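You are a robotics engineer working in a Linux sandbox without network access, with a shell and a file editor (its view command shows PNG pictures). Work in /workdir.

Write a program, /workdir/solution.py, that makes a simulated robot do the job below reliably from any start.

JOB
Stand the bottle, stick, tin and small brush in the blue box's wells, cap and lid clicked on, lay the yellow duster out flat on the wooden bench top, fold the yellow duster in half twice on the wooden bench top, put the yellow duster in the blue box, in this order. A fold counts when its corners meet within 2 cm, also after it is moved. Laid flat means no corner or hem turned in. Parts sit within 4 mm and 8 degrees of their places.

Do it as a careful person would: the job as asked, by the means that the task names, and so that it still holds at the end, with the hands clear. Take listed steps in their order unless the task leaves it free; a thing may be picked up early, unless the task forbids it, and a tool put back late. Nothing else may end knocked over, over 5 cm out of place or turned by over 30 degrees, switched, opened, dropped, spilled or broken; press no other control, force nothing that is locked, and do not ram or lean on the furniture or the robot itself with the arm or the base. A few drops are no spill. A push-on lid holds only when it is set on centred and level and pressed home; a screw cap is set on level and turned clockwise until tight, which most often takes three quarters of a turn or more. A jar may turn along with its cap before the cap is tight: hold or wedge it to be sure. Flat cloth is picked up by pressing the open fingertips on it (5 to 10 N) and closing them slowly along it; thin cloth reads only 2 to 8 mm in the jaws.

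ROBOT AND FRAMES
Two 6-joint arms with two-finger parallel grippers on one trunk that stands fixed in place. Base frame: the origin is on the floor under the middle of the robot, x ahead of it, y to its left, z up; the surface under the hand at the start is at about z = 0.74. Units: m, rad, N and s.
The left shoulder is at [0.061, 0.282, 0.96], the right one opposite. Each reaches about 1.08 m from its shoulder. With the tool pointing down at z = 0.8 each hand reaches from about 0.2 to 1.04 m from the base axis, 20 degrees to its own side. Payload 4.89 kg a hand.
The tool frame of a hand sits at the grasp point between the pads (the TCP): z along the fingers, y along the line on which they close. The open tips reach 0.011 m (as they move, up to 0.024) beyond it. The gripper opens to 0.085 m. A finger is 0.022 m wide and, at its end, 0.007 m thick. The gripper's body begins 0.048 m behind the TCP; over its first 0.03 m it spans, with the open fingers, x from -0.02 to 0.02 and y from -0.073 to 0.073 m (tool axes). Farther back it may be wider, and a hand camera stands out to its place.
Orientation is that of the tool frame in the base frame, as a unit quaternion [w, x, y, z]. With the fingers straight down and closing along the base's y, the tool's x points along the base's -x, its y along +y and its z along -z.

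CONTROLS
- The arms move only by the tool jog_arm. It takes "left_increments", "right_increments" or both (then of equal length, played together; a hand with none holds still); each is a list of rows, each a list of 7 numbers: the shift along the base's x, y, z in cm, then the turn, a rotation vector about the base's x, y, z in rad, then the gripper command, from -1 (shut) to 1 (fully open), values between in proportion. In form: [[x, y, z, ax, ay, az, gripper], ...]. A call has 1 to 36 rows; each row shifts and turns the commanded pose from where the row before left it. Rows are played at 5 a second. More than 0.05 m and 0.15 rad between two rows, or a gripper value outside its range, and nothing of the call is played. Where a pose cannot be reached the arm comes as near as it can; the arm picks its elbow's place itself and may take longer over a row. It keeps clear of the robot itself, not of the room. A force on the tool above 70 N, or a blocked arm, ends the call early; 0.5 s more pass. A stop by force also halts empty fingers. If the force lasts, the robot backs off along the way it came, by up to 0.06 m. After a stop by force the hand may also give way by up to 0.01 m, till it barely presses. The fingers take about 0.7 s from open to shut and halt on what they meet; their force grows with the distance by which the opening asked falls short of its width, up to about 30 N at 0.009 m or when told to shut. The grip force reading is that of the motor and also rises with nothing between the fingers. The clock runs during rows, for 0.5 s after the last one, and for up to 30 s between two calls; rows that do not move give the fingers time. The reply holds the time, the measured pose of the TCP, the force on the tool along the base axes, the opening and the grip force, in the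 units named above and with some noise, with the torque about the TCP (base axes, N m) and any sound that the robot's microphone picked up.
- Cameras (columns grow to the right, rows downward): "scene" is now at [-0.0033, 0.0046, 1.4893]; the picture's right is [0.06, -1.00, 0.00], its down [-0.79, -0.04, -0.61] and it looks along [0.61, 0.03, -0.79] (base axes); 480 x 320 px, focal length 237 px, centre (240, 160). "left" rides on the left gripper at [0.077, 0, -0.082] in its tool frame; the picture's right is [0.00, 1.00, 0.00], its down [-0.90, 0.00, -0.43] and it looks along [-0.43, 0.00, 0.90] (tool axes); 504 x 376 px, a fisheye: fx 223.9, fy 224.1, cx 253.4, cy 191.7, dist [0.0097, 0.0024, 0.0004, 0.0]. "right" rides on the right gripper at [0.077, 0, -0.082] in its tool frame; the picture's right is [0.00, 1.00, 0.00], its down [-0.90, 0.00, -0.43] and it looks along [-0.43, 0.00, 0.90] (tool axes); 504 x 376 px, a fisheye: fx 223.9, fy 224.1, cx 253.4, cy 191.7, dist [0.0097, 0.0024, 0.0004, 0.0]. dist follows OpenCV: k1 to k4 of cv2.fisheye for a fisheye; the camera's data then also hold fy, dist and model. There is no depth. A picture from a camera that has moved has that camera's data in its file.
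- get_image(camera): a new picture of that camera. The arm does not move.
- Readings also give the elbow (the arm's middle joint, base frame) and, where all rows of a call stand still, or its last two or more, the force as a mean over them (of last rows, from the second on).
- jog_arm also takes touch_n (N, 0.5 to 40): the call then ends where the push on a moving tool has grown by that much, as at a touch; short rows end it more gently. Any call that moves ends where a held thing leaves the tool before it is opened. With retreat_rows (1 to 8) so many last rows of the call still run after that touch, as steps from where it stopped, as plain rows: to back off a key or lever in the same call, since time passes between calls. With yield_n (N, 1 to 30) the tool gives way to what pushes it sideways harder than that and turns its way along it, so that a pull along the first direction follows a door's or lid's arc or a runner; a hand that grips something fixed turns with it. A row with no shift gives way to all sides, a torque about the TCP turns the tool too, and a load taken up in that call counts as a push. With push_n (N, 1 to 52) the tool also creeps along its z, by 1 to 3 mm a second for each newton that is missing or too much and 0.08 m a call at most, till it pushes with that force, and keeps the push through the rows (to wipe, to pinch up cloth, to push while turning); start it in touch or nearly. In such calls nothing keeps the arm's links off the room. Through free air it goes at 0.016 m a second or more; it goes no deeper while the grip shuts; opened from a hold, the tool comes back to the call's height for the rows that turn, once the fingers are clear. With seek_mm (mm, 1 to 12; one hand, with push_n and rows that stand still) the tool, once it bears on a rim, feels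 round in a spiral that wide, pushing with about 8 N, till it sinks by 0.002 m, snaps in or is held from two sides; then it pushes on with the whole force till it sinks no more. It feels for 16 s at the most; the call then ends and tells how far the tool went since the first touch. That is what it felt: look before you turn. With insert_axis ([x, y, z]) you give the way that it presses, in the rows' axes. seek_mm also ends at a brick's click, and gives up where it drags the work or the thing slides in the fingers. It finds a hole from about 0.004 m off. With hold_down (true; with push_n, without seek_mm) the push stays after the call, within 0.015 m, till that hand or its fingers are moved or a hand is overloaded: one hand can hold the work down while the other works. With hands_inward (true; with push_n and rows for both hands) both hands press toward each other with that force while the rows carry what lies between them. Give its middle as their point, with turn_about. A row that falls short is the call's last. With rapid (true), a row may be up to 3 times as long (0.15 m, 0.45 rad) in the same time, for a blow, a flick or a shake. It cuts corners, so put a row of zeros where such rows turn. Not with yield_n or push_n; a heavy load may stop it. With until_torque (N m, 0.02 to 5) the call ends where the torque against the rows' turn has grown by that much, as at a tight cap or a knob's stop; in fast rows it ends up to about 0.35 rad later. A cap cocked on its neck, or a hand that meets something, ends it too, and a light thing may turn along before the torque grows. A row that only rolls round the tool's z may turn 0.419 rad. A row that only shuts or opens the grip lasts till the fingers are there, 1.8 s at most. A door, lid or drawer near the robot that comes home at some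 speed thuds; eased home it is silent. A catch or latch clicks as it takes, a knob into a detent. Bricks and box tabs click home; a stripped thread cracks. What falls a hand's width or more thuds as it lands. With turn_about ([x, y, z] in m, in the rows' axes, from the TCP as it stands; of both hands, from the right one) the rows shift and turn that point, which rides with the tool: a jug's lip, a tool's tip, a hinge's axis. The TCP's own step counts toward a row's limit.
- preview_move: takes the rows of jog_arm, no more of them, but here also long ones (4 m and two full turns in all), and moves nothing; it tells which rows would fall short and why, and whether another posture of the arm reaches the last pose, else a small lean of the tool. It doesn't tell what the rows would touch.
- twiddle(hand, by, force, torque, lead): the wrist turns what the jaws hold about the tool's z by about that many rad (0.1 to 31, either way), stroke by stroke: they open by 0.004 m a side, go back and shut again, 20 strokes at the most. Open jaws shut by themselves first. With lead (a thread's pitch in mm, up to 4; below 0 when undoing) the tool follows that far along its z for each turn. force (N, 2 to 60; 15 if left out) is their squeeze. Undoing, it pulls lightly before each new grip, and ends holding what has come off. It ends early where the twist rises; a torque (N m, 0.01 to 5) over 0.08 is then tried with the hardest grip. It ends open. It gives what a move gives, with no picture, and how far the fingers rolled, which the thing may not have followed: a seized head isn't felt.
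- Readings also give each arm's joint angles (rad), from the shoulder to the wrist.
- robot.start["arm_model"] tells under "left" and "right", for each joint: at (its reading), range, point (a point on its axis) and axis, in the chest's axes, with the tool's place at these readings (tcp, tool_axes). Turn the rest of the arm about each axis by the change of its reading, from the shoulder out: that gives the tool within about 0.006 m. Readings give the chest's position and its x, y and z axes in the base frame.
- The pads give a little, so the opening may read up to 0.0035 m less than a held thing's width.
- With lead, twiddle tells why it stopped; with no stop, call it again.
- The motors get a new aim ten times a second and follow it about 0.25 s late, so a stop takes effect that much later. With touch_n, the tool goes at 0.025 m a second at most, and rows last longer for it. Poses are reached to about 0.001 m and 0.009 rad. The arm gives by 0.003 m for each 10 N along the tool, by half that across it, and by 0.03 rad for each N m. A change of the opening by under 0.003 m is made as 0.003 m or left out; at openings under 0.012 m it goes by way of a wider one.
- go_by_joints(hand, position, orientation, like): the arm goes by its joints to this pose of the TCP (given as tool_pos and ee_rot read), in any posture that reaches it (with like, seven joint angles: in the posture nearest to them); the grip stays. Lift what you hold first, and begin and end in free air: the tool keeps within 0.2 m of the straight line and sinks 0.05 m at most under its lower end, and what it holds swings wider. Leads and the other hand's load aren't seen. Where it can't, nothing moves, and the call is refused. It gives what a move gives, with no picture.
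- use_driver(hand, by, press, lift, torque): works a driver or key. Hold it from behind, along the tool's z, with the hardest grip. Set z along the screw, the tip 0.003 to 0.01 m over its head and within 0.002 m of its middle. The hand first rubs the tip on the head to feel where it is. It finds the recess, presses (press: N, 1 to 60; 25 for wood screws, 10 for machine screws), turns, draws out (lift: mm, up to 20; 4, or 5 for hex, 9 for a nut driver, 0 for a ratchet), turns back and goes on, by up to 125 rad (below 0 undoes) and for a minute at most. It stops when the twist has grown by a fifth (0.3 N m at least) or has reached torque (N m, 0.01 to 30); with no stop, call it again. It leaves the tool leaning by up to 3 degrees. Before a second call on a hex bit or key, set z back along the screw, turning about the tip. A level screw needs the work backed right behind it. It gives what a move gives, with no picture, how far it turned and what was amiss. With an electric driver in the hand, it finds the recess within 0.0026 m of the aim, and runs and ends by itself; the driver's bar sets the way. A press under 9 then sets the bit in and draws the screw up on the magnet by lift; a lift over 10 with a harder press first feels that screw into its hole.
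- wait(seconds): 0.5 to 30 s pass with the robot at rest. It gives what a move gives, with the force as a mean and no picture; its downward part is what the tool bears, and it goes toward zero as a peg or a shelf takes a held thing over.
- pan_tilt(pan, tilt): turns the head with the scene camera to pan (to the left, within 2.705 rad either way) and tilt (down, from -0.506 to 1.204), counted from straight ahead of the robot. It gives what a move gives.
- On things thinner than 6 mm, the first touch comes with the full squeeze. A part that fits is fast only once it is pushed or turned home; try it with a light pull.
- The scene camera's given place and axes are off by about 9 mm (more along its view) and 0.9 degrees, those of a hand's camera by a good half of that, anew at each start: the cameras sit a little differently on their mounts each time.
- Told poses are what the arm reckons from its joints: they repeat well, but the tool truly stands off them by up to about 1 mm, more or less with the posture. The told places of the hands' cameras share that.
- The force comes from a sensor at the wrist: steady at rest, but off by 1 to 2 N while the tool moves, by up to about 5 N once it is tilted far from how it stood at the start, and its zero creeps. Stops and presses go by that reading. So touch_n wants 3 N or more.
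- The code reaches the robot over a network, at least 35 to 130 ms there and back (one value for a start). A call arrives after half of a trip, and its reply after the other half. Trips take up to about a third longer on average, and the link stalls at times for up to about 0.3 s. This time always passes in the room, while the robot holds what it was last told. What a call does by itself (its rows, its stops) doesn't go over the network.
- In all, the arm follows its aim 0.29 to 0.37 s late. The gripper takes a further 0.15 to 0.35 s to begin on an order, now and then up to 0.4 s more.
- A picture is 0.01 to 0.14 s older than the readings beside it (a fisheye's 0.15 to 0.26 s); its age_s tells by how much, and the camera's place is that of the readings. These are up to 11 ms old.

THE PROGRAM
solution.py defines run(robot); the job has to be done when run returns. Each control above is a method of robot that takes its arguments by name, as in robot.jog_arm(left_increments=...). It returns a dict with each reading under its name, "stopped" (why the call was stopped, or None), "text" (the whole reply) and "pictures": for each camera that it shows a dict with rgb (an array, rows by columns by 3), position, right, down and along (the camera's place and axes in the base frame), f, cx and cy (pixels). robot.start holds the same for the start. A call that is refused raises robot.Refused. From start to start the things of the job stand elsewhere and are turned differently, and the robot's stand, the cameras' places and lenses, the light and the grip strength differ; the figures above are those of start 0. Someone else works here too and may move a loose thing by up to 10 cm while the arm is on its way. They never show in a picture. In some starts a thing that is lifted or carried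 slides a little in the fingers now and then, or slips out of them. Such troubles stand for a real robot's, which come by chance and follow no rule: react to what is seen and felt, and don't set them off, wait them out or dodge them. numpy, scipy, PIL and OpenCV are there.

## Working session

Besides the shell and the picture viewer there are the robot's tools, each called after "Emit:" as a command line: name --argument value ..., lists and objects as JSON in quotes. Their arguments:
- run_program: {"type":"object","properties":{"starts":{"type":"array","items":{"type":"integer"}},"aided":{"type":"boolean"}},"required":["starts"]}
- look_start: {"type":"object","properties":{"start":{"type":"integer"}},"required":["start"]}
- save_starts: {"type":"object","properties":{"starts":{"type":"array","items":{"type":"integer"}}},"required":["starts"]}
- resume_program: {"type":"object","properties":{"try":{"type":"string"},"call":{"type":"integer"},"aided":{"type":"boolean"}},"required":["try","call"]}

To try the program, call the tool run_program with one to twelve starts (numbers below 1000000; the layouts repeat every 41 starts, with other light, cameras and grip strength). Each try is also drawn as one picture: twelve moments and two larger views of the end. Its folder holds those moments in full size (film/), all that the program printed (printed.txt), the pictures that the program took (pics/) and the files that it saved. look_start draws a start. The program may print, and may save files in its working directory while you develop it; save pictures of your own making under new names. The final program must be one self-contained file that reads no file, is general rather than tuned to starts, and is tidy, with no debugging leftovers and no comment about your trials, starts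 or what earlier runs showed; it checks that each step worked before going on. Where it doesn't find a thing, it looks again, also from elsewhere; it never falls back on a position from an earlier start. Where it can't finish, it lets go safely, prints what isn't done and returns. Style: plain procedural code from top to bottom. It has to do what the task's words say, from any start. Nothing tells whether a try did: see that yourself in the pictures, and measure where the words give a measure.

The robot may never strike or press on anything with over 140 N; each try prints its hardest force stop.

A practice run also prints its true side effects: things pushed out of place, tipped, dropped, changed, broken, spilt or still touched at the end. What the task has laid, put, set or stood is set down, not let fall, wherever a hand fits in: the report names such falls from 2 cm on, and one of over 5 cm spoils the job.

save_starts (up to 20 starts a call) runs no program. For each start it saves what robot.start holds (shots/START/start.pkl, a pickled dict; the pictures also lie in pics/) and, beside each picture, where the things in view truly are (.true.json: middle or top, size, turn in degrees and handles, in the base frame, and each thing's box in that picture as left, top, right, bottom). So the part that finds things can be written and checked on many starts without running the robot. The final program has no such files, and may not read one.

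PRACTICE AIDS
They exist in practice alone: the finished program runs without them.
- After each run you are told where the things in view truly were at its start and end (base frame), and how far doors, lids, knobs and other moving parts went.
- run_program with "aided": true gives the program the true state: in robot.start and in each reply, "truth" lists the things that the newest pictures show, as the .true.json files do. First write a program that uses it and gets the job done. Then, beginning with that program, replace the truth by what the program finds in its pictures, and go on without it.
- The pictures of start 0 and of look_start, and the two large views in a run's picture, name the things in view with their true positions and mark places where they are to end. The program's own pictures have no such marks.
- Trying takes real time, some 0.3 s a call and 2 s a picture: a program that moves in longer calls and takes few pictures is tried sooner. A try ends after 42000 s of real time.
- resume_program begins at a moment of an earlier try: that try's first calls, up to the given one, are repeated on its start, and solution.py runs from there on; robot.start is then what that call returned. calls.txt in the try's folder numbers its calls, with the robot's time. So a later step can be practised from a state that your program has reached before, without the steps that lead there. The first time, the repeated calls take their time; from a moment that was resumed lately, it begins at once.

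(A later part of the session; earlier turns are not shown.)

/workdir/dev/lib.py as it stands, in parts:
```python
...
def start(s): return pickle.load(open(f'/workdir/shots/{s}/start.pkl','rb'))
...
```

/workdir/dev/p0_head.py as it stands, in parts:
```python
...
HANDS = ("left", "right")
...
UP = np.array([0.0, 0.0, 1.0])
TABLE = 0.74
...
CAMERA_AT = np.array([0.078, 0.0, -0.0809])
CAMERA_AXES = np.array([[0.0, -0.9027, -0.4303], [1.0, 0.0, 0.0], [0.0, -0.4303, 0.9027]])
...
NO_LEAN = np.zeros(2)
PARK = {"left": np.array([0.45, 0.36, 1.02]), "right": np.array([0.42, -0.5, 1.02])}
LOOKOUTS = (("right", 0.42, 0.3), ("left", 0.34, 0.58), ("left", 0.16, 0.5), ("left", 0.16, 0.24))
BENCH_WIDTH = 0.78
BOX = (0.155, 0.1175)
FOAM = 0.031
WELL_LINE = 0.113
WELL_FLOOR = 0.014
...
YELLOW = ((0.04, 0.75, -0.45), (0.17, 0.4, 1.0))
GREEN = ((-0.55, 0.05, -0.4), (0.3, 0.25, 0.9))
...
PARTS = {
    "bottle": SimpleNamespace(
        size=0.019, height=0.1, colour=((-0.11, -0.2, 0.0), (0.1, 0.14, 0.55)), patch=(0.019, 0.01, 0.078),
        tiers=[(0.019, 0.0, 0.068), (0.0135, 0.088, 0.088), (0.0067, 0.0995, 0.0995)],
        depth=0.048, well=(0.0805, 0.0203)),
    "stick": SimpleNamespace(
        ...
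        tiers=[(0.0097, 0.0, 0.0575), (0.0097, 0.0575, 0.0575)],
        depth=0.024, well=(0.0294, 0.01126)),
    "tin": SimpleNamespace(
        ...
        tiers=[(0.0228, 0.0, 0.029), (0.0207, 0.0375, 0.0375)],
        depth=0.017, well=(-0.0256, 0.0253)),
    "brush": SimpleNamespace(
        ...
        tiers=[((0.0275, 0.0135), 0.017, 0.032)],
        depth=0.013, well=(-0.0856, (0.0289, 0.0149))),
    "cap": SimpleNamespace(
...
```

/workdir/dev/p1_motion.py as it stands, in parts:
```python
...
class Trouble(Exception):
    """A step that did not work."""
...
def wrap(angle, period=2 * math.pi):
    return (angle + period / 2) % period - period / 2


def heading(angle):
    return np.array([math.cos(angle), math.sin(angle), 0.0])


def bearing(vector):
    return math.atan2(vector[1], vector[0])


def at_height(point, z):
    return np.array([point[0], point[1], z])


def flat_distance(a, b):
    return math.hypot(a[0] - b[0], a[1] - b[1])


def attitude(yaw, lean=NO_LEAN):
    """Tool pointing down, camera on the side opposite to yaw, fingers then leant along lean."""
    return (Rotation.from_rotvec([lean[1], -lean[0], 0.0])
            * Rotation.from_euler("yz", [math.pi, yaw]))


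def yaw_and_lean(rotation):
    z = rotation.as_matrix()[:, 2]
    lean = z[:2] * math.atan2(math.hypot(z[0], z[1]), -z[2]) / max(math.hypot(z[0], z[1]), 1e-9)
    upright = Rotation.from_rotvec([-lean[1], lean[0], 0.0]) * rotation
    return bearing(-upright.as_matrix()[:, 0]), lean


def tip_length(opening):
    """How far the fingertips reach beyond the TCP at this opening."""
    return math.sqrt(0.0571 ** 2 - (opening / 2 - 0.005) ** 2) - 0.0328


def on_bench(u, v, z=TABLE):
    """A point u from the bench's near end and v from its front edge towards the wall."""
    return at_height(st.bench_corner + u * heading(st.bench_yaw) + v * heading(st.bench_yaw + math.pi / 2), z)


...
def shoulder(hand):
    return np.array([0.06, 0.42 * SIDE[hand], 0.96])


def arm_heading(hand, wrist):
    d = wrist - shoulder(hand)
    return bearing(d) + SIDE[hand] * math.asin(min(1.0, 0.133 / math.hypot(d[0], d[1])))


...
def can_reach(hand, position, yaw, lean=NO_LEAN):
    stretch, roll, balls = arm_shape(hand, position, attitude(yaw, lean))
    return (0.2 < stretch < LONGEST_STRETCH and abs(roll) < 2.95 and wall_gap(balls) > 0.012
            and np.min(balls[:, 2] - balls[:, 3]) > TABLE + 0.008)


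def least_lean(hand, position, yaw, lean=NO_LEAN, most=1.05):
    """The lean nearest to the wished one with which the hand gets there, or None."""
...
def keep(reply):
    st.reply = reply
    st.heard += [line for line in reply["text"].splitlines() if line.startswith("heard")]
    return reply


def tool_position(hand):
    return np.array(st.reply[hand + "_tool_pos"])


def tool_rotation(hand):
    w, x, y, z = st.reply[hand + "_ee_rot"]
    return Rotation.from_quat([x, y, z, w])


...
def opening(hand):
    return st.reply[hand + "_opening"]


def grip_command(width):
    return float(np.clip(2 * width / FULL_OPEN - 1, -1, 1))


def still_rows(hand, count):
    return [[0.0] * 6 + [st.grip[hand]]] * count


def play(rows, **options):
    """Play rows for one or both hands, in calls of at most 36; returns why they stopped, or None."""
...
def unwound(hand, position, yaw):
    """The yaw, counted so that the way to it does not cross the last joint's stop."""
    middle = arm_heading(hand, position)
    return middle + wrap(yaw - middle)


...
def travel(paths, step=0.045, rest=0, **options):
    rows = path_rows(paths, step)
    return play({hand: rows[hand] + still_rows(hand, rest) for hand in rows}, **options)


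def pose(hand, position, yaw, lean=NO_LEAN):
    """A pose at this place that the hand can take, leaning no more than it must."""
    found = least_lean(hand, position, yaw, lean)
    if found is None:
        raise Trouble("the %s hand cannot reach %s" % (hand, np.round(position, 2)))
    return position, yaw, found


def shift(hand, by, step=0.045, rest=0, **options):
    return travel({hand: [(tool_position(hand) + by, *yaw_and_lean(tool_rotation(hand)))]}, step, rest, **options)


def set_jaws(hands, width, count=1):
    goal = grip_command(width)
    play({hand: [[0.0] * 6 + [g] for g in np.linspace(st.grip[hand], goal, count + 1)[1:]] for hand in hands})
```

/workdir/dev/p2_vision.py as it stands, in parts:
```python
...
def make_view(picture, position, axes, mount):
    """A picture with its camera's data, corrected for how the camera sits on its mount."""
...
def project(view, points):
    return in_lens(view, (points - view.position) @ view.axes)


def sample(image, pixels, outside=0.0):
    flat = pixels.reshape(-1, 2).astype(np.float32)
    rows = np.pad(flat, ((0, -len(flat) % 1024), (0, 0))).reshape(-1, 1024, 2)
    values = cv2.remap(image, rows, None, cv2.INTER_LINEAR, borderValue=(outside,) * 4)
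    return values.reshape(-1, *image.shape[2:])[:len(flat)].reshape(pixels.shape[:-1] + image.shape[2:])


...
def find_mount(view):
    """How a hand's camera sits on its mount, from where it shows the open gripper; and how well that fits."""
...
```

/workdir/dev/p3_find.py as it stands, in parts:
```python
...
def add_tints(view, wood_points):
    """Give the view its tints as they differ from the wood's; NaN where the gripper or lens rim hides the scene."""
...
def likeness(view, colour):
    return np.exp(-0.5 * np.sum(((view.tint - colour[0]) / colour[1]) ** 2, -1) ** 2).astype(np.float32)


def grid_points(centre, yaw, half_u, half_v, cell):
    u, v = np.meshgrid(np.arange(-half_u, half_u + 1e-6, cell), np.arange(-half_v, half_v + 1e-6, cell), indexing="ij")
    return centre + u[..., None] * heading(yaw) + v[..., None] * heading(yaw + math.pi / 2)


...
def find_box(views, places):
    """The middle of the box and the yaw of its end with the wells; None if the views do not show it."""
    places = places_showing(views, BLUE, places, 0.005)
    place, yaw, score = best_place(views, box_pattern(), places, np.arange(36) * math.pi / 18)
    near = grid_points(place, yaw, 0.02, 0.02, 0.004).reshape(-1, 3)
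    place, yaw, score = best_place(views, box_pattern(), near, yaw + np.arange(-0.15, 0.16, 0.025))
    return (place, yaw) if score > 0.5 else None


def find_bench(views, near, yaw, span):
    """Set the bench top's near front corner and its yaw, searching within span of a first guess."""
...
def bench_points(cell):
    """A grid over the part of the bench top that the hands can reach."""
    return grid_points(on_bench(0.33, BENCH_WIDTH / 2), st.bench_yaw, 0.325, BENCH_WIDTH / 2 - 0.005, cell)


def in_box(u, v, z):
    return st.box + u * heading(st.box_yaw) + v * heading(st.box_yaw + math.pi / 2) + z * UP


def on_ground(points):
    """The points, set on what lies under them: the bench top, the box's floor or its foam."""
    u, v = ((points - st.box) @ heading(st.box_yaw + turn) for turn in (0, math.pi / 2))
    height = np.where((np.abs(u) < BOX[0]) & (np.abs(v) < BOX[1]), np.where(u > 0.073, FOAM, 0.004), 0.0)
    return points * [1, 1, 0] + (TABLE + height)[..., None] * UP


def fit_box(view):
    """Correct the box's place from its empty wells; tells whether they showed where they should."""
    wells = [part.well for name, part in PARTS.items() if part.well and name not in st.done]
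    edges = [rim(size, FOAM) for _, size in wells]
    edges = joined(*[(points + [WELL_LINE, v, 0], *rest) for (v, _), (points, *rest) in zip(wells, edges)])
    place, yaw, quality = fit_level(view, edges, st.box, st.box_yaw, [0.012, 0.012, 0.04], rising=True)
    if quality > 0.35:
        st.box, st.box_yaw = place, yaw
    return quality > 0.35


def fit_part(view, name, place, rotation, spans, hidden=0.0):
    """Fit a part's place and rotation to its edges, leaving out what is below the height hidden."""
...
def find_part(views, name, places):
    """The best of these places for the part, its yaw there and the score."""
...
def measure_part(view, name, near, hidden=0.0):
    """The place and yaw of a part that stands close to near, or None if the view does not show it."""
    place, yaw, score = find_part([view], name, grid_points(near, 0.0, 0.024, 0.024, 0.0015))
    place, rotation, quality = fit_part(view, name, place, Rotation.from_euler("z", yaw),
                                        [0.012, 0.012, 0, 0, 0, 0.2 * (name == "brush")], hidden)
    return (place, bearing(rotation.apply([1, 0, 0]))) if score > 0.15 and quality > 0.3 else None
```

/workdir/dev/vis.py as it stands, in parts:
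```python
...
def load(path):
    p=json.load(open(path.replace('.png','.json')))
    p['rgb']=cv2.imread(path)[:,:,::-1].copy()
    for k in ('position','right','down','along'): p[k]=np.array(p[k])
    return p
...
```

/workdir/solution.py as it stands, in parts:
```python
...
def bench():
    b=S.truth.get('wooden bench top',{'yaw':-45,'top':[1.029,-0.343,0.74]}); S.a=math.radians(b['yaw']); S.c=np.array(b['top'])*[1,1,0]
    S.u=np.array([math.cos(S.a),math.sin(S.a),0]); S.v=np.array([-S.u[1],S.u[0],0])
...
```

```bash
cd /workdir/dev; sed -i 's/if score > 0.15 and quality > 0.3 else None/if score > 0.15 and score + quality > 0.5 else None/' p3_find.py
cat > p4_hands.py <<'E'


# ---------------------------------------------------------------- keeping clear and looking

def gripper_balls(position, yaw, lean, width):
    """Balls (x, y, z, radius) that cover the fingers, the gripper's body and the camera."""
    tip = tip_length(width)
    balls = [(x, side * (width / 2 + 0.004), tip - back, 0.004)
             for side in (-1, 1) for x in (-0.007, 0.007) for back in (0.004, 0.014, 0.026)]
    balls += [(0, side * (width / 2 + 0.014), tip - 0.045, 0.014) for side in (-1, 1)]
    balls += [(0, y, -0.068, 0.022) for y in (-0.05, -0.025, 0, 0.025, 0.05)]
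    balls = np.array(balls + [(0, 0, -0.115, 0.042), (*CAMERA_AT, 0.028)])
    balls[:, :3] = position + attitude(yaw, lean).apply(balls[:, :3])
    return balls


def load_balls(hand, position, yaw, lean):
    """Small balls round the foot of the part that the hand holds."""
    if st.load[hand] is None:
        return np.zeros((0, 4))
    name, offset, turn = st.load[hand]
    points = position + attitude(yaw, lean).apply(offset + turn.apply(rim(PARTS[name].size, 0.0, 12)[0]))
    return np.c_[points, np.full(len(points), 0.002)]


def posts(*leaving_out):
    """Upright cylinders (x, y, radius, top) that stand for all things on the bench."""
    things = [np.c_[grid_points(st.box, st.box_yaw, *np.subtract(BOX, 0.006), 0.0125).reshape(-1, 3)[:, :2],
                    np.zeros((24 * 18, 2)) + [0.008, TABLE + FOAM]]]
    things += [[[*place[:2], np.linalg.norm(PARTS[name].size), place[2] + PARTS[name].height]]
               for name, (place, _) in st.places.items() if name not in leaving_out]
    things += [np.c_[points, np.zeros((len(points), 2)) + [0.003, top]]
               for name, (points, top) in st.patches.items() if name not in leaving_out]
    return np.concatenate(things)


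def clearance(balls, cylinders):
    aside = np.hypot(*(balls[:, None, :2] - cylinders[:, :2]).transpose(2, 0, 1)) - cylinders[:, 2]
    above = balls[:, 2:3] - cylinders[:, 3]
    return float(np.min(np.hypot(np.maximum(aside, 0), np.maximum(above, 0)) - balls[:, 3:]))


def settle(hand, position, yaw, lean=NO_LEAN, step=0.045, **options):
    """Go straight to a pose and make up for what is missing; returns why the move stopped, or None."""
    for _ in range(3):
        stopped = travel({hand: [(position, yaw, lean)]}, step, **options)
        if stopped or np.linalg.norm(tool_position(hand) - position) < 0.0006:
            return stopped
    if np.linalg.norm(tool_position(hand) - position) > 0.004:
        raise Trouble("the %s hand did not get to %s" % (hand, np.round(position, 2)))
    return None


def way_over(hand, position, yaw, lean):
    """A path to this pose that passes over the things on the bench, but no higher than it must."""
    start, (start_yaw, start_lean) = tool_position(hand), yaw_and_lean(tool_rotation(hand))
    ends = np.array([np.r_[start, unwound(hand, start, start_yaw), start_lean],
                     np.r_[position, unwound(hand, position, yaw), lean]])
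    cylinders = posts(st.load[hand] and st.load[hand][0])
    for z in np.arange(min(ends[:, 2]), 1.05, 0.01):
        ends[:, 2] = np.maximum(ends[:, 2], z)
        poses = [(p[:3], p[3], p[4:]) for p in np.linspace(*ends, 4 + int(flat_distance(start, position) / 0.02))]
        if all(clearance(np.r_[gripper_balls(*p, opening(hand)), load_balls(hand, *p)], cylinders) > 0.012
               for p in poses):
            break
    return [poses[0], poses[-1], (position, yaw, lean)]


def park(hand):
    if np.linalg.norm(tool_position(hand) - PARK[hand]) > 0.02:
        for _ in range(2):
            travel({hand: way_over(hand, PARK[hand], 0.0, NO_LEAN)})
            if np.linalg.norm(tool_position(hand) - PARK[hand]) < 0.02:
                break


def go(hand, position, yaw, lean=NO_LEAN, step=0.045):
    """Bring one hand to a pose in free air, with the other one out of its way."""
    park(HANDS[hand == "left"])
    stopped = travel({hand: way_over(hand, position, yaw, lean)}, step)
    if not stopped and np.linalg.norm(tool_position(hand) - position) > 0.002:
        stopped = settle(hand, position, yaw, lean, step)
    if stopped:
        raise Trouble(stopped)


def hand_view(hand, picture):
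    """The view of a picture just taken; the open gripper in it tells how the camera sits."""
    if opening(hand) > 0.084 and len(st.mounts[hand]) < 5:
        st.mounts[hand].append(find_mount(make_view(picture, np.zeros(3), np.eye(3), np.zeros(6))))
    best = max(quality for _, quality in st.mounts[hand])
    mount = np.mean([mount for mount, quality in st.mounts[hand] if quality > 0.8 * best], 0)
    axes = tool_rotation(hand).as_matrix()
    return make_view(picture, tool_position(hand) + axes @ CAMERA_AT, axes @ CAMERA_AXES, mount)


def look(hand):
    play({hand: still_rows(hand, 1)})
    return add_tints(hand_view(hand, st.robot.get_image(camera=hand)["pictures"][hand]), bench_points(0.015))


def shown_by_all(views, colour, points):
    """Which points have this colour in every view that shows them."""
    values = np.array([sample(likeness(view, colour), project(view, points), np.nan) for view in views])
    return np.any(values > 0.4, 0) & ~np.any(values < 0.15, 0)


def first_look():
    """Find the box and the bench top roughly, with the head's camera."""
    picture = st.robot.start["pictures"]["scene"]
    ahead = grid_points(np.array([0.7, 0.0, TABLE]), 0.0, 0.45, 0.5, 0.015)
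    for pan in (0.0, 0.5, -0.5, None):
        axes = np.array([picture["right"], picture["down"], picture["along"]]).T
        view = add_tints(make_view(picture, np.array(picture["position"]), axes, np.zeros(6)), ahead)
        if find_box([view], ahead):
            add_tints(view, grid_points(st.box, st.box_yaw, 0.3, 0.3, 0.01))
            if find_bench([view], in_box(-0.3, -BENCH_WIDTH / 2, 0.0), st.box_yaw, 0.3):
                return
        if pan is not None:
            travel({hand: [(PARK[hand], 0.0, NO_LEAN)] for hand in HANDS})
            keep(st.robot.pan_tilt(pan=pan, tilt=0.9))
            picture = st.robot.get_image(camera="scene")["pictures"]["scene"]
    raise Trouble("the blue box on its bench was not found")


def look_round():
    """Pictures of the work place from above; each round is taken from slightly other places."""
    views = []
    aside = 0.03 * heading(2.4 * st.rounds) * (st.rounds > 0)
    st.rounds += 1
    for hand, u, v in LOOKOUTS:
        position = on_bench(u, v, 1.02) + aside
        lean = least_lean(hand, position, st.bench_yaw, most=0.5)
        if lean is not None:
            st.grip[hand] = 1.0
            go(hand, position, st.bench_yaw, lean)
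            views.append(look(hand))
    return views


def survey():
    """Find the bench, the box, the duster and the parts that are still loose."""
    views = look_round()
    if st.rounds == 1:
        find_bench(views, st.bench_corner, st.bench_yaw, 0.06)
    if not find_box(views, bench_points(0.012)):
        raise Trouble("the blue box was not found")
    fit_box(min(views, key=lambda view: np.linalg.norm(view.position - in_box(WELL_LINE, 0.0, 0.0))))
    places = on_ground(bench_points(0.004).reshape(-1, 3))
    st.places = {name: (seat(name), st.box_yaw) for name in st.done}
    for name in ("stick", "cap", "tin", "brush", "lid", "bottle"):
        if name not in st.done:
            taken = [place for place, _ in st.places.values()] + st.mistakes[name][-2:]
            free = np.all([np.hypot(*(places - place)[:, :2].T) > 0.024 for place in taken + [np.zeros(3)]], 0)
            place, yaw, score = find_part(views, name, places[free])
            if score > 0.12:
                st.places[name] = place, yaw
    points = bench_points(0.006).reshape(-1, 3) + 0.02 * UP
    green = points[shown_by_all(views, GREEN, points)]
    if "cap" in st.places:
        green = green[np.hypot(*(green - st.places["cap"][0])[:, :2].T) > 0.035]
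    st.patches = {"duster": (points[shown_by_all(views, YELLOW, points)][:, :2], TABLE + 0.055),
                  "tray": (green[:, :2], TABLE + 0.026)}
E
python3 - <<'E'
s=open('/workdir/dev/p3_find.py').read()
s=s.replace('''    """The middle of the box and the yaw of its end with the wells; None if the views do not show it."""''','''    """Set the middle of the box and the yaw of its end with the wells; tells whether the views show it."""''')
s=s.replace('''    return (place, yaw) if score > 0.5 else None
''','''    if score > 0.5:
        st.box, st.box_yaw = place, yaw
    return score > 0.5
''')
s=s.replace('''def on_ground(points):''','''def seat(name):
    """Where the foot of a part belongs."""
    part = PARTS[name]
    if part.well:
        return in_box(WELL_LINE, part.well[0], WELL_FLOOR)
    return seat(part.closes[0]) + part.closes[1] * UP


def on_ground(points):''')
s=s.replace('''    edges = [rim(size, FOAM) for _, size in wells]
''','''    if not wells:
        return False
    edges = [rim(size, FOAM) for _, size in wells]
''')
open('/workdir/dev/p3_find.py','w').write(s)
s=open('/workdir/dev/p4_hands.py').read()
s=s.replace('''    things = [np.c_[grid_points(st.box, st.box_yaw, *np.subtract(BOX, 0.006), 0.0125).reshape(-1, 3)[:, :2],
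                    np.zeros((24 * 18, 2)) + [0.008, TABLE + FOAM]]]
''','''    box = grid_points(st.box, st.box_yaw, *np.subtract(BOX, 0.006), 0.0124).reshape(-1, 3)
    things = [np.c_[box[:, :2], np.zeros((len(box), 2)) + [0.007, TABLE + FOAM]]] * ("box" not in leaving_out)
''').replace('''    return np.concatenate(things)
''','''    return np.concatenate(things + [np.zeros((1, 4))])
''')
open('/workdir/dev/p4_hands.py','w').write(s)
E
cat > p5_parts.py <<'E'


# ---------------------------------------------------------------- the parts

def grip_width(name, turn):
    """The width of a part between jaws whose yaw is turned by this much from the part's own."""
    size = PARTS[name].size
    return 2 * (size[int(abs(math.cos(turn)) > 0.7)] if np.ndim(size) else size)


def grasp_pose(name, place, yaw, tilt, width):
    """The pose that holds an upright part, the fingers tilted about the line on which they close."""
    part, lean = PARTS[name], tilt * heading(yaw)[:2]
    contact = place + (part.height - part.depth + 0.006 * math.cos(tilt) + 0.011 * abs(math.sin(tilt))) * UP
    return contact - attitude(yaw, lean).apply([0, 0, tip_length(width) - 0.006]), yaw, lean


def room_for(hand, position, yaw, lean, width, cylinders):
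    """The gripper's clearance in this pose, or None if the arm cannot come down to it from above."""
    if can_reach(hand, position, yaw, lean) and can_reach(hand, position + 0.08 * UP, yaw, lean):
        return clearance(gripper_balls(position, yaw, lean, width), cylinders)
    return None


def seat_yaws(name, turn):
    """The yaws in which a hand may set the part in, the best first."""
    if name == "brush":
        return [st.box_yaw + turn, st.box_yaw + turn + math.pi]
    return [st.box_yaw + side * (math.pi / 2 + off) for off in (0, 0.4, -0.4, 0.8, -0.8) for side in (1, -1)]


def seating_yaw(hand, name, turn, tilt):
    """The yaw in which the hand has most room to set the part in, or None."""
    width, cylinders = grip_width(name, turn), posts(name, "box", "duster", *PARTS[name].closes[:1])
    rooms = [(room_for(hand, *grasp_pose(name, seat(name), yaw, tilt, width), width + 0.01, cylinders), yaw)
             for yaw in seat_yaws(name, turn)]
    rooms = [(min(room, 0.006), yaw) for room, yaw in rooms if room is not None and room > 0.001]
    return max(rooms, key=lambda option: option[0])[1] if rooms else None


def plan_grasp(name, *leaving_out):
    """The hand, its turn from the part's yaw and its tilt that take the part best and can also set it in."""
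    place, part_yaw = st.places[name]
    cylinders, options = posts(name, *leaving_out), []
    cylinders = cylinders[np.hypot(*(cylinders[:, :2] - place[:2]).T) < 0.2]
    turns = np.arange(4) * math.pi / 2 if name == "brush" else np.arange(24) * math.pi / 12
    for tilt in sorted(np.arange(-8, 9) / 10, key=abs):
        if options and min(options)[0] < abs(tilt):
            break
        for hand in HANDS:
            for turn in turns:
                width = grip_width(name, turn)
                position, yaw, lean = grasp_pose(name, place, part_yaw + turn, tilt, width)
                room = room_for(hand, position, yaw, lean, width + 0.012, np.r_[cylinders, np.zeros((1, 4))])
                if room is not None and room > 0.0005 and seating_yaw(hand, name, turn, tilt) is not None:
                    cost = (abs(tilt) + 25 * max(0.0, 0.012 - room) + 0.05 * (hand == "right") + 4 * (width - 0.02)
                            + 0.04 * abs(wrap(yaw - arm_heading(hand, position))))
                    options.append((cost - 4 * (grip_width(name, 0.0) - 0.02), hand, turn, tilt))
    return min(options)[1:] if options else None


def check_hold(hand, width):
    if not width - 0.007 < opening(hand) < width + 0.002:
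        raise Trouble("the part is not in the %s hand" % hand)


def take(name):
    """Pick a part up; returns the hand, its turn from the part's yaw and its tilt."""
    plan, height = plan_grasp(name) or plan_grasp(name, "duster"), 0.05
    for _ in range(6):
        if plan is None:
            raise Trouble("there is no way to take hold of the %s" % name)
        hand, turn, tilt = plan
        width = grip_width(name, turn)
        place, yaw = st.places[name]
        position, tool_yaw, lean = grasp_pose(name, place, yaw + turn, tilt, width)
        st.grip[hand] = grip_command(width + 0.012)
        go(hand, position + (PARTS[name].depth + height) * UP, tool_yaw, lean)
        found = measure_part(look(hand), name, place)
        if found is None:
            st.mistakes[name].append(place)
            raise Trouble("the %s is not where it was" % name)
        st.places[name] = found[0], yaw + wrap(found[1] - yaw, math.pi)
        if height < 0.05 and flat_distance(found[0], place) < 0.004:
            break
        if flat_distance(found[0], place) > 0.006:
            plan = plan_grasp(name) or plan_grasp(name, "duster")
        height = 0.022
    place, yaw = st.places[name]
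    position, tool_yaw, lean = grasp_pose(name, place, yaw + turn, tilt, width)
    cylinders = posts(name)
    if clearance(gripper_balls(position, tool_yaw, lean, width + 0.012)[:12], cylinders) < -0.002:
        pull_duster_from(place)
        raise Trouble("the duster lay on the %s" % name)
    settle(hand, at_height(position, tool_position(hand)[2]), tool_yaw, lean)
    if settle(hand, position, tool_yaw, lean, 0.005, touch_n=8):
        raise Trouble("the fingers met something on their way to the %s" % name)
    set_jaws([hand], width - 0.002)
    play({hand: [[0.0] * 6 + [-1.0]] * 2})
    check_hold(hand, width)
    to_tool = tool_rotation(hand).inv()
    st.load[hand] = name, to_tool.apply(place - tool_position(hand)) * [1, 0, 1], to_tool * Rotation.from_euler("z", yaw)
    return hand, turn, tilt


def carrying_pose(hand, foot, yaw):
    """The pose of the hand in which its load stands upright at foot, with the hand at about this yaw."""
    _, offset, turn = st.load[hand]
    rotation = turn.inv()
    rotation = Rotation.from_euler("z", yaw - yaw_and_lean(rotation)[0]) * rotation
    return (foot - rotation.apply(offset), *yaw_and_lean(rotation))


def load_foot(hand):
    return tool_position(hand) + tool_rotation(hand).apply(st.load[hand][1])


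def measure_load(hand, view):
    """See how the part really sits between the fingers."""
    name, _, turn = st.load[hand]
    rotation = tool_rotation(hand) * turn
    across = np.abs(turn.inv().apply([0, 1, 0]))[:2] > 0.7
    if name != "brush":
        rotation, across = rotation * Rotation.from_euler("z", bearing(turn.inv().apply([0, 1, 0])) - math.pi / 2), [0, 1]
    spans = [*np.where(across, 0.0015, 0.008), 0.008, *np.where(across, 0.12, 0.0)[:2], 0.0]
    foot, rotation, quality = fit_part(view, name, load_foot(hand), rotation, spans)
    if quality > 0.25:
        to_tool = tool_rotation(hand).inv()
        st.load[hand] = name, to_tool.apply(foot - tool_position(hand)), to_tool * rotation


def find_seat(view, name):
    """Where the view shows that the part's foot belongs, or None."""
    part = PARTS[name]
    if part.well:
        found = fit_box(view) or (find_box([view], grid_points(st.box, st.box_yaw, 0.13, 0.13, 0.01)) and fit_box(view))
        return seat(name) if found else None
    found = measure_part(view, part.closes[0], seat(part.closes[0]), FOAM - WELL_FLOOR)
    return found and found[0] + part.closes[1] * UP


def lower_load(hand, target, yaw, entry):
    """Lower the load till it bears; returns how far its foot then is above the target."""
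    settle(hand, *carrying_pose(hand, at_height(target, load_foot(hand)[2]), yaw))
    if not settle(hand, *carrying_pose(hand, target + (entry + 0.006) * UP, yaw), 0.005, touch_n=6):
        play({hand: [[0, 0, -0.2, 0, 0, 0, -1.0]] * int(entry / 0.002 + 7)}, touch_n=5)
    return load_foot(hand)[2] - target[2]


def release(hand, width):
    """Open the fingers a little and lift them off."""
    name = st.load[hand][0]
    st.places[name], st.load[hand] = (load_foot(hand), st.box_yaw), None
    set_jaws([hand], width + 0.01)
    play({hand: still_rows(hand, 2)})
    shift(hand, (PARTS[name].depth + 0.02) * UP, 0.02)


def set_in(hand, name, turn, tilt):
    """Carry the held part to its well, or onto the part that it closes, and let go of it there."""
    part, width = PARTS[name], grip_width(name, turn)
    entry = FOAM - WELL_FLOOR if part.well else PARTS[part.closes[0]].height - part.closes[1]
    for attempt in range(4):
        yaw = seating_yaw(hand, name, turn, tilt)
        if yaw is None:
            break
        hover = seat(name) + (entry + 0.03) * UP + 0.035 * heading(yaw)
        cylinders = posts(name)
        while clearance(load_balls(hand, *carrying_pose(hand, hover, yaw)), cylinders) < 0.015:
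            hover += 0.005 * UP
        go(hand, *carrying_pose(hand, hover, yaw), 0.03)
        check_hold(hand, width)
        view = look(hand)
        measure_load(hand, view)
        target = find_seat(view, name)
        if target is None:
            break
        yaw += wrap(st.box_yaw + turn - yaw, math.pi) * (name == "brush")
        short = lower_load(hand, target, yaw, entry)
        check_hold(hand, width)
        if part.well and short > 0.006:
            play({hand: still_rows(hand, 30)}, push_n=8, seek_mm=4, insert_axis=[0, 0, -1])
            short = load_foot(hand)[2] - target[2]
        if short < 0.006:
            release(hand, width)
            return
        shift(hand, 0.02 * UP, 0.01)
    raise Trouble("the %s did not go in" % name)


def press_home(hand, name):
    """Press a cap or lid on with the shut fingertips, till it clicks."""
    top = st.places[name][0] + PARTS[name].height * UP
    seated = seat(name)[2] + PARTS[name].height
    yaw = seating_yaw(hand, name, 0.0, 0.0)
    st.grip[hand] = -1.0
    go(hand, top + (tip_length(0.0) + 0.02) * UP, yaw)
    play({hand: still_rows(hand, 4)})
    settle(hand, top + (tip_length(0.0) + 0.005) * UP, yaw)
    play({hand: [[0, 0, -0.2, 0, 0, 0, -1.0]] * 10}, touch_n=4)
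    for force in (30, 50):
        play({hand: still_rows(hand, 10)}, push_n=force)
        if any("snap" in line or "click" in line for line in st.heard):
            break
    shift(hand, 0.03 * UP, 0.015)
    if not any("snap" in line or "click" in line for line in st.heard):
        raise Trouble("the %s did not click on" % name)


def check_seated(hand, name):
    """Look at a part that has been set in."""
    yaw = tool_yaw(hand)
    st.grip[hand] = 1.0
    go(hand, at_height(seat(name) + 0.04 * heading(yaw), 0.9), yaw)
    found = measure_part(look(hand), name, seat(name), FOAM - WELL_FLOOR if PARTS[name].well else 0.0)
    if found is None or flat_distance(found[0], seat(name)) > 0.008:
        raise Trouble("the %s does not sit in its place" % name)
    st.places[name] = found


def put_down(hand):
    """Set what the hand holds on a free spot of the bench top, or just open it if it holds nothing."""
    if st.load[hand] is not None and opening(hand) > 0.015:
        name, yaw = st.load[hand][0], tool_yaw(hand)
        cylinders, spots = posts(name), bench_points(0.02)[3:-3, 3:-3].reshape(-1, 3)
        for spot in sorted(spots, key=lambda spot: flat_distance(spot, tool_position(hand))):
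            if clearance(np.array([[*spot, 0.07]]), cylinders) > 0 and can_reach(hand, *carrying_pose(hand, spot, yaw)):
                go(hand, *carrying_pose(hand, spot + 0.02 * UP, yaw), 0.03)
                lower_load(hand, spot, yaw, 0.0)
                release(hand, opening(hand))
                return
    st.load[hand] = None
    if st.grip[hand] < -0.9:
        set_jaws([hand], opening(hand) + 0.012)
    if tool_position(hand)[2] < 0.9:
        shift(hand, 0.06 * UP, 0.02)


def pack_part(name):
    """Stand one part in its well, or click it onto the part that it closes."""
    for attempt in range(6):
        try:
            if attempt or not st.rounds:
                survey()
            if name not in st.places:
                raise Trouble("the %s was not found" % name)
            hand, turn, tilt = take(name)
            st.heard = []
            set_in(hand, name, turn, tilt)
            if not PARTS[name].well:
                press_home(hand, name)
            check_seated(hand, name)
            st.done.append(name)
            return
        except Trouble as trouble:
            print("%s: %s" % (name, trouble))
            for hand in HANDS:
                put_down(hand)
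    raise Trouble("the %s is not in the box" % name)
E
sed -i 's/depth=0.048, well=(0.0805, 0.0203))/depth=0.048, well=(0.0805, 0.0203), closes=())/; s/well=(0.0294, 0.01126))/well=(0.0294, 0.01126), closes=())/; s/well=(-0.0256, 0.0253))/well=(-0.0256, 0.0253), closes=())/; s/well=(-0.0856, (0.0289, 0.0149)))/well=(-0.0856, (0.0289, 0.0149)), closes=())/' p0_head.py
cat > p6_cloth.py <<'E'


# ---------------------------------------------------------------- handling the duster

def touch_down(hands, reach=0.03):
    """Lower the hands till they touch."""
    for hand in hands:
        play({hand: [[0, 0, -0.4, 0, 0, 0, st.grip[hand]]] * round(reach / 0.004)}, touch_n=4)


def pinch(hand, point, yaw, width=0.045, force=7, drift=0.0):
    """Press the open fingertips on the cloth and close them along it; tells whether they hold cloth.

    With a drift of 1 or -1 the finger on the left or right of the yaw stays where it is.
    """
    st.grip[hand] = grip_command(width)
    position, yaw, lean = pose(hand, at_height(point, TABLE + tip_length(width)), yaw)
    go(hand, position + 0.06 * UP, yaw, lean)
    travel({hand: [(position + 0.02 * UP, yaw, lean)]}, 0.02)
    touch_down([hand])
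    widths = [*np.linspace(width, 0.014, max(1, round((width - 0.014) / 0.006)) + 1), 0.0]
    along = 50 * drift * heading(yaw + math.pi / 2)
    rows = [[*(along * (a - b)), 0, 0, 0, grip_command(b)] for a, b in zip(widths, widths[1:])]
    play({hand: still_rows(hand, 3) + rows + [[0.0] * 6 + [-1.0]] * 4}, push_n=force)
    return opening(hand) > 0.0006


def pull_duster_from(place):
    """Draw the duster a few centimetres away from a part that it covers."""
    cloth = np.c_[st.patches["duster"][0], np.full(len(st.patches["duster"][0]), TABLE)]
    near = cloth[np.linalg.norm(cloth - place, axis=1) < 0.1]
    if len(near):
        away = heading(bearing(near.mean(0) - place))
        yaw = bearing(away) - math.pi / 2
        hand = min(HANDS, key=lambda hand: flat_distance(shoulder(hand), place))
        if pinch(hand, place + 0.06 * away, yaw + math.pi * (abs(wrap(yaw - arm_heading(hand, place))) > 1.6), 0.04):
            shift(hand, 0.02 * UP + 0.045 * away, 0.012)
            shift(hand, 0.015 * (away - UP), 0.012)
        set_jaws([hand], 0.04)
        shift(hand, 0.08 * UP, 0.02)
E
cat > p9_run.py <<'E'


# ---------------------------------------------------------------- the job

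def begin(robot):
    st.robot, st.heard, st.done, st.rounds = robot, [], [], 0
    st.grip, st.load = {hand: 1.0 for hand in HANDS}, {hand: None for hand in HANDS}
    st.mounts, st.mistakes = {hand: [] for hand in HANDS}, {name: [] for name in PARTS}
    st.places, st.patches = {}, {}
    keep(robot.start)


def run(robot):
    begin(robot)
    try:
        first_look()
        for name in PARTS:
            pack_part(name)
    except Trouble as trouble:
        print("Not done:", trouble)
    for hand in HANDS:
        park(hand)
E
cat > dbg.py <<'E'


# ---- development wrapper (never part of the final program)
import pickle as _pk, time as _tm
_LOG=[]; _T={}
class _Spy:
    def __init__(s,r): s.r=r; s.start=r.start; s.Refused=r.Refused; s.n=0; s.note(r.start)
    def note(s,r):
        for t in r.get('truth') or []: _T[t['name']]=t
    def __getattr__(s,k):
        f=getattr(s.r,k)
        def g(**kw):
            r=f(**kw); s.note(r); s.n+=1
            if k=='get_image':
                h=kw['camera']; import inspect
                e=dict(call=s.n,tag='/'.join(x.function for x in inspect.stack(0)[1:5] if x.function not in('look','run','_run','<module>')),hand=h,pic=r['pictures'][h],truth=dict(_T),fresh=[t['name'] for t in r.get('truth') or []],
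                       st=_pk.loads(_pk.dumps({k:v for k,v in vars(st).items() if k not in('robot','reply')})))
                if h in HANDS: e.update(pos=tool_position(h),rot=tool_rotation(h).as_matrix(),opening=opening(h))
                _LOG.append(e)
            elif k!='preview_move':
                if r.get('stopped') and 'changed by as much' not in r['stopped']: print('  [%d] STOP'%s.n,r['stopped'][:90])
                if 'out of reach' in r['text']: print('  [%d] SHORT'%s.n,r['text'][r['text'].index('out of reach')-30:][:150].replace('\n',' '))
                for l in r['text'].splitlines():
                    if l.startswith('heard'): print('  [%d]'%s.n,l)
            return r
        return g
def say(*a): print('[%d %.0fs]'%(st.robot.n,st.reply['time_s']),*[np.round(x,4).tolist() if isinstance(x,(np.ndarray,float)) else x for x in a])
def trace(name,show=lambda a,r:()):
    f=globals()[name]
    def g(*a,**k):
        r=f(*a,**k); say(name,*show(a,r)); return r
    globals()[name]=g
_TN={'bottle':'cleaner bottle','stick':'filler stick','tin':'wax tin','brush':'seam brush','cap':'bottle cap','lid':'tin lid'}
def _err(n,p): return (1000*(np.array(p)-_T[_TN[n]]['centre'])[:2]).round(1) if _TN[n] in _T else None
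_run=run
def run(robot):
    try: _run(_Spy(robot))
    finally: _pk.dump(_LOG,open('log.pkl','wb'))
E
cat > dbg_parts.py <<'E'
trace('survey',lambda a,r:[(n[:3],None if _err(n,p[0]) is None else round(float(np.linalg.norm(_err(n,p[0]))))) for n,p in st.places.items()])
trace('take',lambda a,r:(a[0],r[0],round(float(r[1]),2),float(r[2]),_err(a[0],st.places[a[0]][0]),opening(r[0])))
_ml=measure_load
def measure_load(hand,view):
    n,o,t=st.load[hand]; _ml(hand,view); n,o2,t2=st.load[hand]
    say('  load moved',(1000*(o2-o)).round(1),'tilt',round(math.degrees(math.acos(min(1,t.apply(UP)@t2.apply(UP)))),1),'err',_err(n,load_foot(hand)),_T.get(_TN[n],{}).get('tilt'))
trace('lower_load',lambda a,r:(round(1000*r,1),))
E
cat > build.sh <<'E'
#!/bin/sh
cd /workdir/dev; cat p[0-9]*.py "$@" > ../solution.py; python3 -m py_compile ../solution.py && (python3 -m pyflakes ../solution.py 2>/dev/null | head); wc -l ../solution.py
E
chmod +x build.sh; ./build.sh dbg.py dbg_parts.py
```

```text
1158 ../solution.py
```

Emit:
run_program --starts '[1,9,13,0]' --aided true

```text
start 1: the program ran to its end; ended at 291 s after 187 calls; force stops 0; side effects: none; picture: runs/039_start1/film.png
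truly, at the start (base frame, m): cleaner bottle middle [0.847, -0.181, 0.79], turned -179.0 degrees; filler stick middle [0.767, -0.067, 0.769], turned 86.0 degrees; wax tin middle [0.643, -0.044, 0.759], turned -47.0 degrees; seam brush middle [0.768, -0.149, 0.757], turned 54.0 degrees; bottle cap middle [0.836, -0.016, 0.753], turned -96.0 degrees; tin lid middle [0.72, -0.106, 0.745], turned -52.0 degrees; yellow duster middle [0.666, 0.069, 0.758], its own corners [[0.689, 0.125, 0.75], [0.762, 0.111, 0.744], [0.594, 0.008, 0.741], [0.57, 0.071, 0.741]], 25% lying open; wooden bench top top [1.064, -0.378, 0.74], turned -45.0 degrees; blue box top [0.471, -0.118, 0.744], turned -45.0 degrees; green tray middle [0.636, -0.396, 0.752], turned -45.0 degrees; care kit box middle [0.499, -0.145, 0.756], turned -45.0 degrees
truly, at the end (base frame, m): cleaner bottle middle [0.633, -0.171, 0.804], turned -135.0 degrees; filler stick middle [0.597, -0.206, 0.783], turned 162.0 degrees; wax tin middle [0.56, -0.245, 0.773], turned 73.0 degrees; seam brush middle [0.518, -0.288, 0.772], turned -45.0 degrees; bottle cap middle [0.633, -0.171, 0.846], turned -33.0 degrees; tin lid middle [0.56, -0.245, 0.79], turned 23.0 degrees; yellow duster middle [0.667, 0.069, 0.757], its own corners [[0.689, 0.125, 0.75], [0.762, 0.111, 0.744], [0.594, 0.007, 0.741], [0.569, 0.071, 0.741]], 27% lying open; wooden bench top top [1.064, -0.378, 0.74], turned -45.0 degrees; blue box top [0.471, -0.119, 0.744], turned -45.0 degrees; green tray middle [0.636, -0.396, 0.752], turned -45.0 degrees; care kit box middle [0.498, -0.146, 0.756], turned -45.0 degrees
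[14 23s] survey ('sti', 3) ('cap', 1) ('tin', 2) ('bru', 2) ('lid', 1) ('bot', 6)
[25 55s] take bottle right 0.0 0.0 [-1.5, -0.2] 0.0363
[28 59s]   load moved [-1.0, 0.2, 1.8] tilt 2.5 err [-0.5, 0.0] 0
[33 67s] lower_load -1.0
[51 93s] take stick left 5.76 0.0 [-1.0, 0.4] 0.02
[54 98s]   load moved [-1.8, -0.6, 3.7] tilt 2.8 err [0.9, 0.4] 0
[60 112s] lower_load -3.0
[79 134s] take tin left 4.97 0.0 [-0.5, 0.2] 0.0476
[82 140s]   load moved [1.3, -0.0, -0.2] tilt 0.3 err [-1.4, -1.4] 0
[85 148s] lower_load -0.0
[106 176s] take brush right 0.0 0.0 [-1.1, -1.9] 0.0271
[109 181s]   load moved [-2.1, -0.6, -0.3] tilt 3.7 err [-0.9, -0.5] 1
[114 189s] lower_load 5.2
[131 212s] take cap left 6.02 0.0 [-1.1, 0.8] 0.034
[134 216s]   load moved [-0.2, -0.2, -0.5] tilt 1.4 err [-0.2, -0.5] 0
[141 226s] lower_load 2.1
  [149] heard: snap
[167 259s] take lid left 5.76 0.0 [-1.0, -0.5] 0.0499
[170 264s]   load moved [0.5, -0.6, -1.0] tilt 0.1 err [-0.3, -0.6] 0
[174 271s] lower_load 2.3
  [182] heard: snap

start 9: the program ran to its end; ended at 293 s after 188 calls; force stops 0; side effects: none; picture: runs/039_start9/film.png
truly, at the start (base frame, m): cleaner bottle middle [0.9, 0.081, 0.79], turned -63.0 degrees; filler stick middle [0.87, -0.057, 0.769], turned -127.0 degrees; wax tin middle [0.685, 0.04, 0.759], turned -34.0 degrees; seam brush middle [0.798, 0.157, 0.757], turned 163.0 degrees; bottle cap middle [0.991, 0.019, 0.753], turned -41.0 degrees; tin lid middle [0.784, -0.092, 0.745], turned 55.0 degrees; yellow duster middle [0.702, 0.175, 0.757], its own corners [[0.724, 0.231, 0.75], [0.797, 0.217, 0.744], [0.629, 0.116, 0.741], [0.605, 0.178, 0.741]], 26% lying open; wooden bench top top [1.1, -0.272, 0.74], turned -45.0 degrees; blue box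 top [0.507, -0.012, 0.744], turned -45.0 degrees; green tray middle [0.672, -0.29, 0.752], turned -45.0 degrees; care kit box middle [0.534, -0.039, 0.756], turned -45.0 degrees
truly, at the end (base frame, m): cleaner bottle middle [0.67, -0.063, 0.804], turned -3.0 degrees; filler stick middle [0.635, -0.099, 0.783], turned -97.0 degrees; wax tin middle [0.596, -0.138, 0.773], turned 71.0 degrees; seam brush middle [0.554, -0.18, 0.771], turned 135.0 degrees; bottle cap middle [0.67, -0.063, 0.846], turned 18.0 degrees; tin lid middle [0.596, -0.138, 0.79], turned 146.0 degrees; yellow duster middle [0.702, 0.175, 0.757], its own corners [[0.724, 0.231, 0.75], [0.797, 0.217, 0.744], [0.629, 0.116, 0.741], [0.605, 0.178, 0.741]], 26% lying open; wooden bench top top [1.1, -0.272, 0.74], turned -45.0 degrees; blue box top [0.507, -0.012, 0.744], turned -45.0 degrees; green tray middle [0.672, -0.29, 0.752], turned -45.0 degrees
[14 23s] survey ('sti', 1) ('cap', 1) ('tin', 2) ('bru', 2) ('lid', 2) ('bot', 2)
[26 55s] take bottle left 6.02 0.1 [-0.3, 0.6] 0.0368
[29 59s]   load moved [-2.2, 0.1, 2.0] tilt 0.4 err [1.7, 1.4] 0
[32 65s] lower_load -1.6
[51 92s] take stick right 0.26 0.0 [-1.1, -0.6] 0.02
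[54 97s]   load moved [-0.5, -0.0, 0.3] tilt 0.9 err [-0.1, 0.9] 1
[60 109s] lower_load 0.1
[77 133s] take tin left 5.24 0.0 [0.8, -0.4] 0.048
[80 138s]   load moved [-0.1, 0.1, -0.7] tilt 3.3 err [0.6, 0.5] 0
[86 149s] lower_load 1.7
[102 169s] take brush left 3.14 0.0 [-1.2, 0.4] 0.0268
[105 176s]   load moved [0.0, 0.0, 0.0] tilt 0.0 err [-0.6, 0.8] 0
[110 184s] lower_load 0.0
[126 204s] take cap left 6.02 0.5 [1.0, -0.3] 0.0344
[129 208s]   load moved [0.7, -0.0, -1.4] tilt 0.9 err [-0.3, -1.0] 0
[134 216s] lower_load 8.1
[138 220s]   load moved [0.2, 0.1, -0.2] tilt 0.2 err [-0.5, -0.2] 1
[144 229s] lower_load 2.4
  [152] heard: snap
[167 260s] take lid left 5.5 0.0 [0.7, -1.0] 0.0492
[170 266s]   load moved [1.1, -0.4, -1.1] tilt 2.2 err [0.9, -0.4] 0
[175 273s] lower_load 6.0
  [183] heard: snap

start 13: the program ran to its end; ended at 295 s after 185 calls; force stops 0; side effects: none; picture: runs/039_start13/film.png
truly, at the start (base frame, m): cleaner bottle middle [0.48, 0.116, 0.79], turned -97.0 degrees; filler stick middle [0.649, -0.08, 0.769], turned 32.0 degrees; wax tin middle [0.769, 0.101, 0.759], turned 51.0 degrees; seam brush middle [0.683, -0.026, 0.757], turned 1.0 degrees; bottle cap middle [0.552, 0.162, 0.753], turned -112.0 degrees; tin lid middle [0.771, -0.266, 0.745], turned -127.0 degrees; yellow duster middle [0.631, 0.104, 0.757], its own corners [[0.654, 0.16, 0.75], [0.726, 0.146, 0.744], [0.559, 0.045, 0.741], [0.534, 0.107, 0.741]], 26% lying open; wooden bench top top [1.029, -0.343, 0.74], turned -45.0 degrees; blue box top [0.436, -0.082, 0.744], turned -45.0 degrees; green tray middle [0.601, -0.361, 0.752], turned -45.0 degrees; care kit box middle [0.463, -0.11, 0.756], turned -45.0 degrees
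truly, at the end (base frame, m): cleaner bottle middle [0.598, -0.135, 0.804], turned -35.0 degrees; filler stick middle [0.563, -0.17, 0.783], turned 166.0 degrees; wax tin middle [0.525, -0.209, 0.773], turned 111.0 degrees; seam brush middle [0.482, -0.252, 0.771], turned -45.0 degrees; bottle cap middle [0.598, -0.135, 0.846], turned -21.0 degrees; tin lid middle [0.525, -0.209, 0.79], turned -81.0 degrees; yellow duster middle [0.631, 0.104, 0.757], its own corners [[0.654, 0.16, 0.75], [0.726, 0.146, 0.744], [0.559, 0.045, 0.741], [0.534, 0.107, 0.741]], 26% lying open; wooden bench top top [1.029, -0.343, 0.74], turned -45.0 degrees; blue box top [0.436, -0.083, 0.744], turned -45.0 degrees; green tray middle [0.601, -0.361, 0.752], turned -45.0 degrees
[14 23s] survey ('sti', 3) ('cap', 3) ('tin', 1) ('bru', 1) ('lid', 1) ('bot', 1)
[26 54s] take bottle left 6.02 0.0 [-0.9, 0.4] 0.036
[29 58s]   load moved [-2.4, -0.2, 2.7] tilt 2.0 err [1.0, 1.5] 0
[35 67s] lower_load 15.0
  [36] STOP stopped in row 22 (left hand): it sank and bears again, or is held from two sides; the com
[52 94s] take stick left 4.71 0.0 [-0.2, 0.4] 0.0196
[55 101s]   load moved [0.5, -0.1, -1.2] tilt 0.7 err [0.0, -0.3] 0
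[59 111s] lower_load 1.3
[75 131s] take tin left 6.02 0.0 [-1.7, -0.3] 0.0479
[78 137s]   load moved [-0.8, -0.3, -0.0] tilt 0.5 err [-0.2, -0.2] 0
[81 144s] lower_load 0.2
[97 164s] take brush left 0.0 0.0 [-1.1, 1.0] 0.0269
[100 170s]   load moved [-1.9, -0.0, -0.0] tilt 2.5 err [0.7, -1.2] 1
[103 174s] lower_load 18.2
  [104] STOP stopped in row 27 (left hand): it sank and bears again, or is held from two sides; the com
[120 201s] take cap left 5.5 0.0 [0.7, -0.5] 0.0339
[123 206s]   load moved [0.8, -0.1, -1.1] tilt 1.3 err [-0.7, -0.5] 0
[128 214s] lower_load 7.8
[132 218s]   load moved [0.1, -0.0, -0.1] tilt 0.2 err [-0.3, -0.6] 1
[137 226s] lower_load 2.7
  [145] heard: snap
[162 261s] take lid right 0.0 0.0 [0.2, -1.0] 0.0497
[165 265s]   load moved [-0.4, -0.4, -0.6] tilt 1.5 err [0.5, -0.6] 0
[172 275s] lower_load 2.2
  [180] heard: snap

start 0: the program ran to its end; ended at 432 s after 243 calls; force stops 0; side effects: none; picture: runs/039_start0/film.png
truly, at the start (base frame, m): cleaner bottle middle [0.538, 0.165, 0.79], turned -14.0 degrees; filler stick middle [0.855, -0.075, 0.769], turned 116.0 degrees; wax tin middle [0.64, 0.012, 0.759], turned -47.0 degrees; seam brush middle [0.957, 0.1, 0.757], turned 68.0 degrees; bottle cap middle [0.581, 0.09, 0.753], turned -45.0 degrees; tin lid middle [0.828, 0.036, 0.745], turned -30.0 degrees; yellow duster middle [0.667, 0.14, 0.759], its own corners [[0.689, 0.196, 0.75], [0.762, 0.181, 0.745], [0.595, 0.08, 0.741], [0.57, 0.142, 0.741]], 26% lying open; wooden bench top top [1.064, -0.308, 0.74], turned -45.0 degrees; blue box top [0.471, -0.047, 0.744], turned -45.0 degrees; green tray middle [0.636, -0.325, 0.752], turned -45.0 degrees; care kit box middle [0.499, -0.074, 0.756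], turned -45.0 degrees
truly, at the end (base frame, m): cleaner bottle middle [0.635, -0.099, 0.804], turned 46.0 degrees; filler stick middle [0.598, -0.134, 0.783], turned 146.0 degrees; wax tin middle [0.561, -0.172, 0.773], turned 73.0 degrees; seam brush middle [0.517, -0.215, 0.771], turned -45.0 degrees; bottle cap middle [0.635, -0.099, 0.846], turned 14.0 degrees; tin lid middle [0.828, 0.036, 0.745], turned -30.0 degrees; yellow duster middle [0.701, 0.149, 0.754], its own corners [[0.702, 0.201, 0.749], [0.775, 0.207, 0.741], [0.643, 0.085, 0.741], [0.624, 0.147, 0.741]], 24% lying open; wooden bench top top [1.064, -0.308, 0.74], turned -45.0 degrees; blue box top [0.471, -0.047, 0.744], turned -45.0 degrees; green tray middle [0.636, -0.325, 0.752], turned -45.0 degrees
[14 23s] survey ('sti', 2) ('cap', 8) ('tin', 1) ('bru', 2) ('lid', 2) ('bot', 4)
[26 53s] take bottle left 6.02 0.0 [-0.3, 0.2] 0.0369
[29 57s]   load moved [-1.5, 0.2, 1.6] tilt 0.7 err [1.1, 1.1] 0
[32 63s] lower_load -1.4
[51 90s] take stick right 0.26 0.0 [-0.5, -0.3] 0.0196
[54 94s]   load moved [-1.1, -0.3, 4.3] tilt 3.6 err [1.1, 0.1] 0
[59 106s] lower_load -4.0
[80 133s] take tin left 4.97 0.0 [-0.1, 0.0] 0.0476
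[83 139s]   load moved [1.6, -0.4, -0.7] tilt 0.3 err [-0.6, -1.3] 0
[88 148s] lower_load 0.6
[107 171s] take brush left 4.71 0.2 [-0.5, 0.8] 0.0552
[110 179s]   load moved [-2.1, 0.5, -0.8] tilt 7.9 err [0.4, -1.1] 0
[115 187s] lower_load 2.9
cap: the duster lay on the cap
[150 248s] survey ('bot', 9) ('sti', 10) ('tin', 12) ('bru', 12) ('cap', 2) ('lid', 2)
[160 269s] take cap left 6.02 0.0 [-0.2, -0.1] 0.0344
[163 273s]   load moved [0.6, -0.2, -0.8] tilt 1.4 err [-0.6, -0.1] 0
[168 281s] lower_load 2.8
  [178] heard: snap
cap: the cap does not sit in its place
[196 321s] survey ('bot', 6) ('sti', 6) ('tin', 10) ('bru', 10) ('cap', 263) ('lid', 2)
cap: the cap is not where it was
[214 359s] survey ('bot', 6) ('sti', 6) ('tin', 9) ('bru', 9) ('lid', 2)
cap: the cap was not found
[228 389s] survey ('bot', 8) ('sti', 7) ('tin', 10) ('bru', 8) ('lid', 2)
cap: the cap was not found
[242 419s] survey ('bot', 8) ('sti', 9) ('tin', 12) ('bru', 13) ('lid', 2)
cap: the cap was not found
Not done: the cap is not in the box
```

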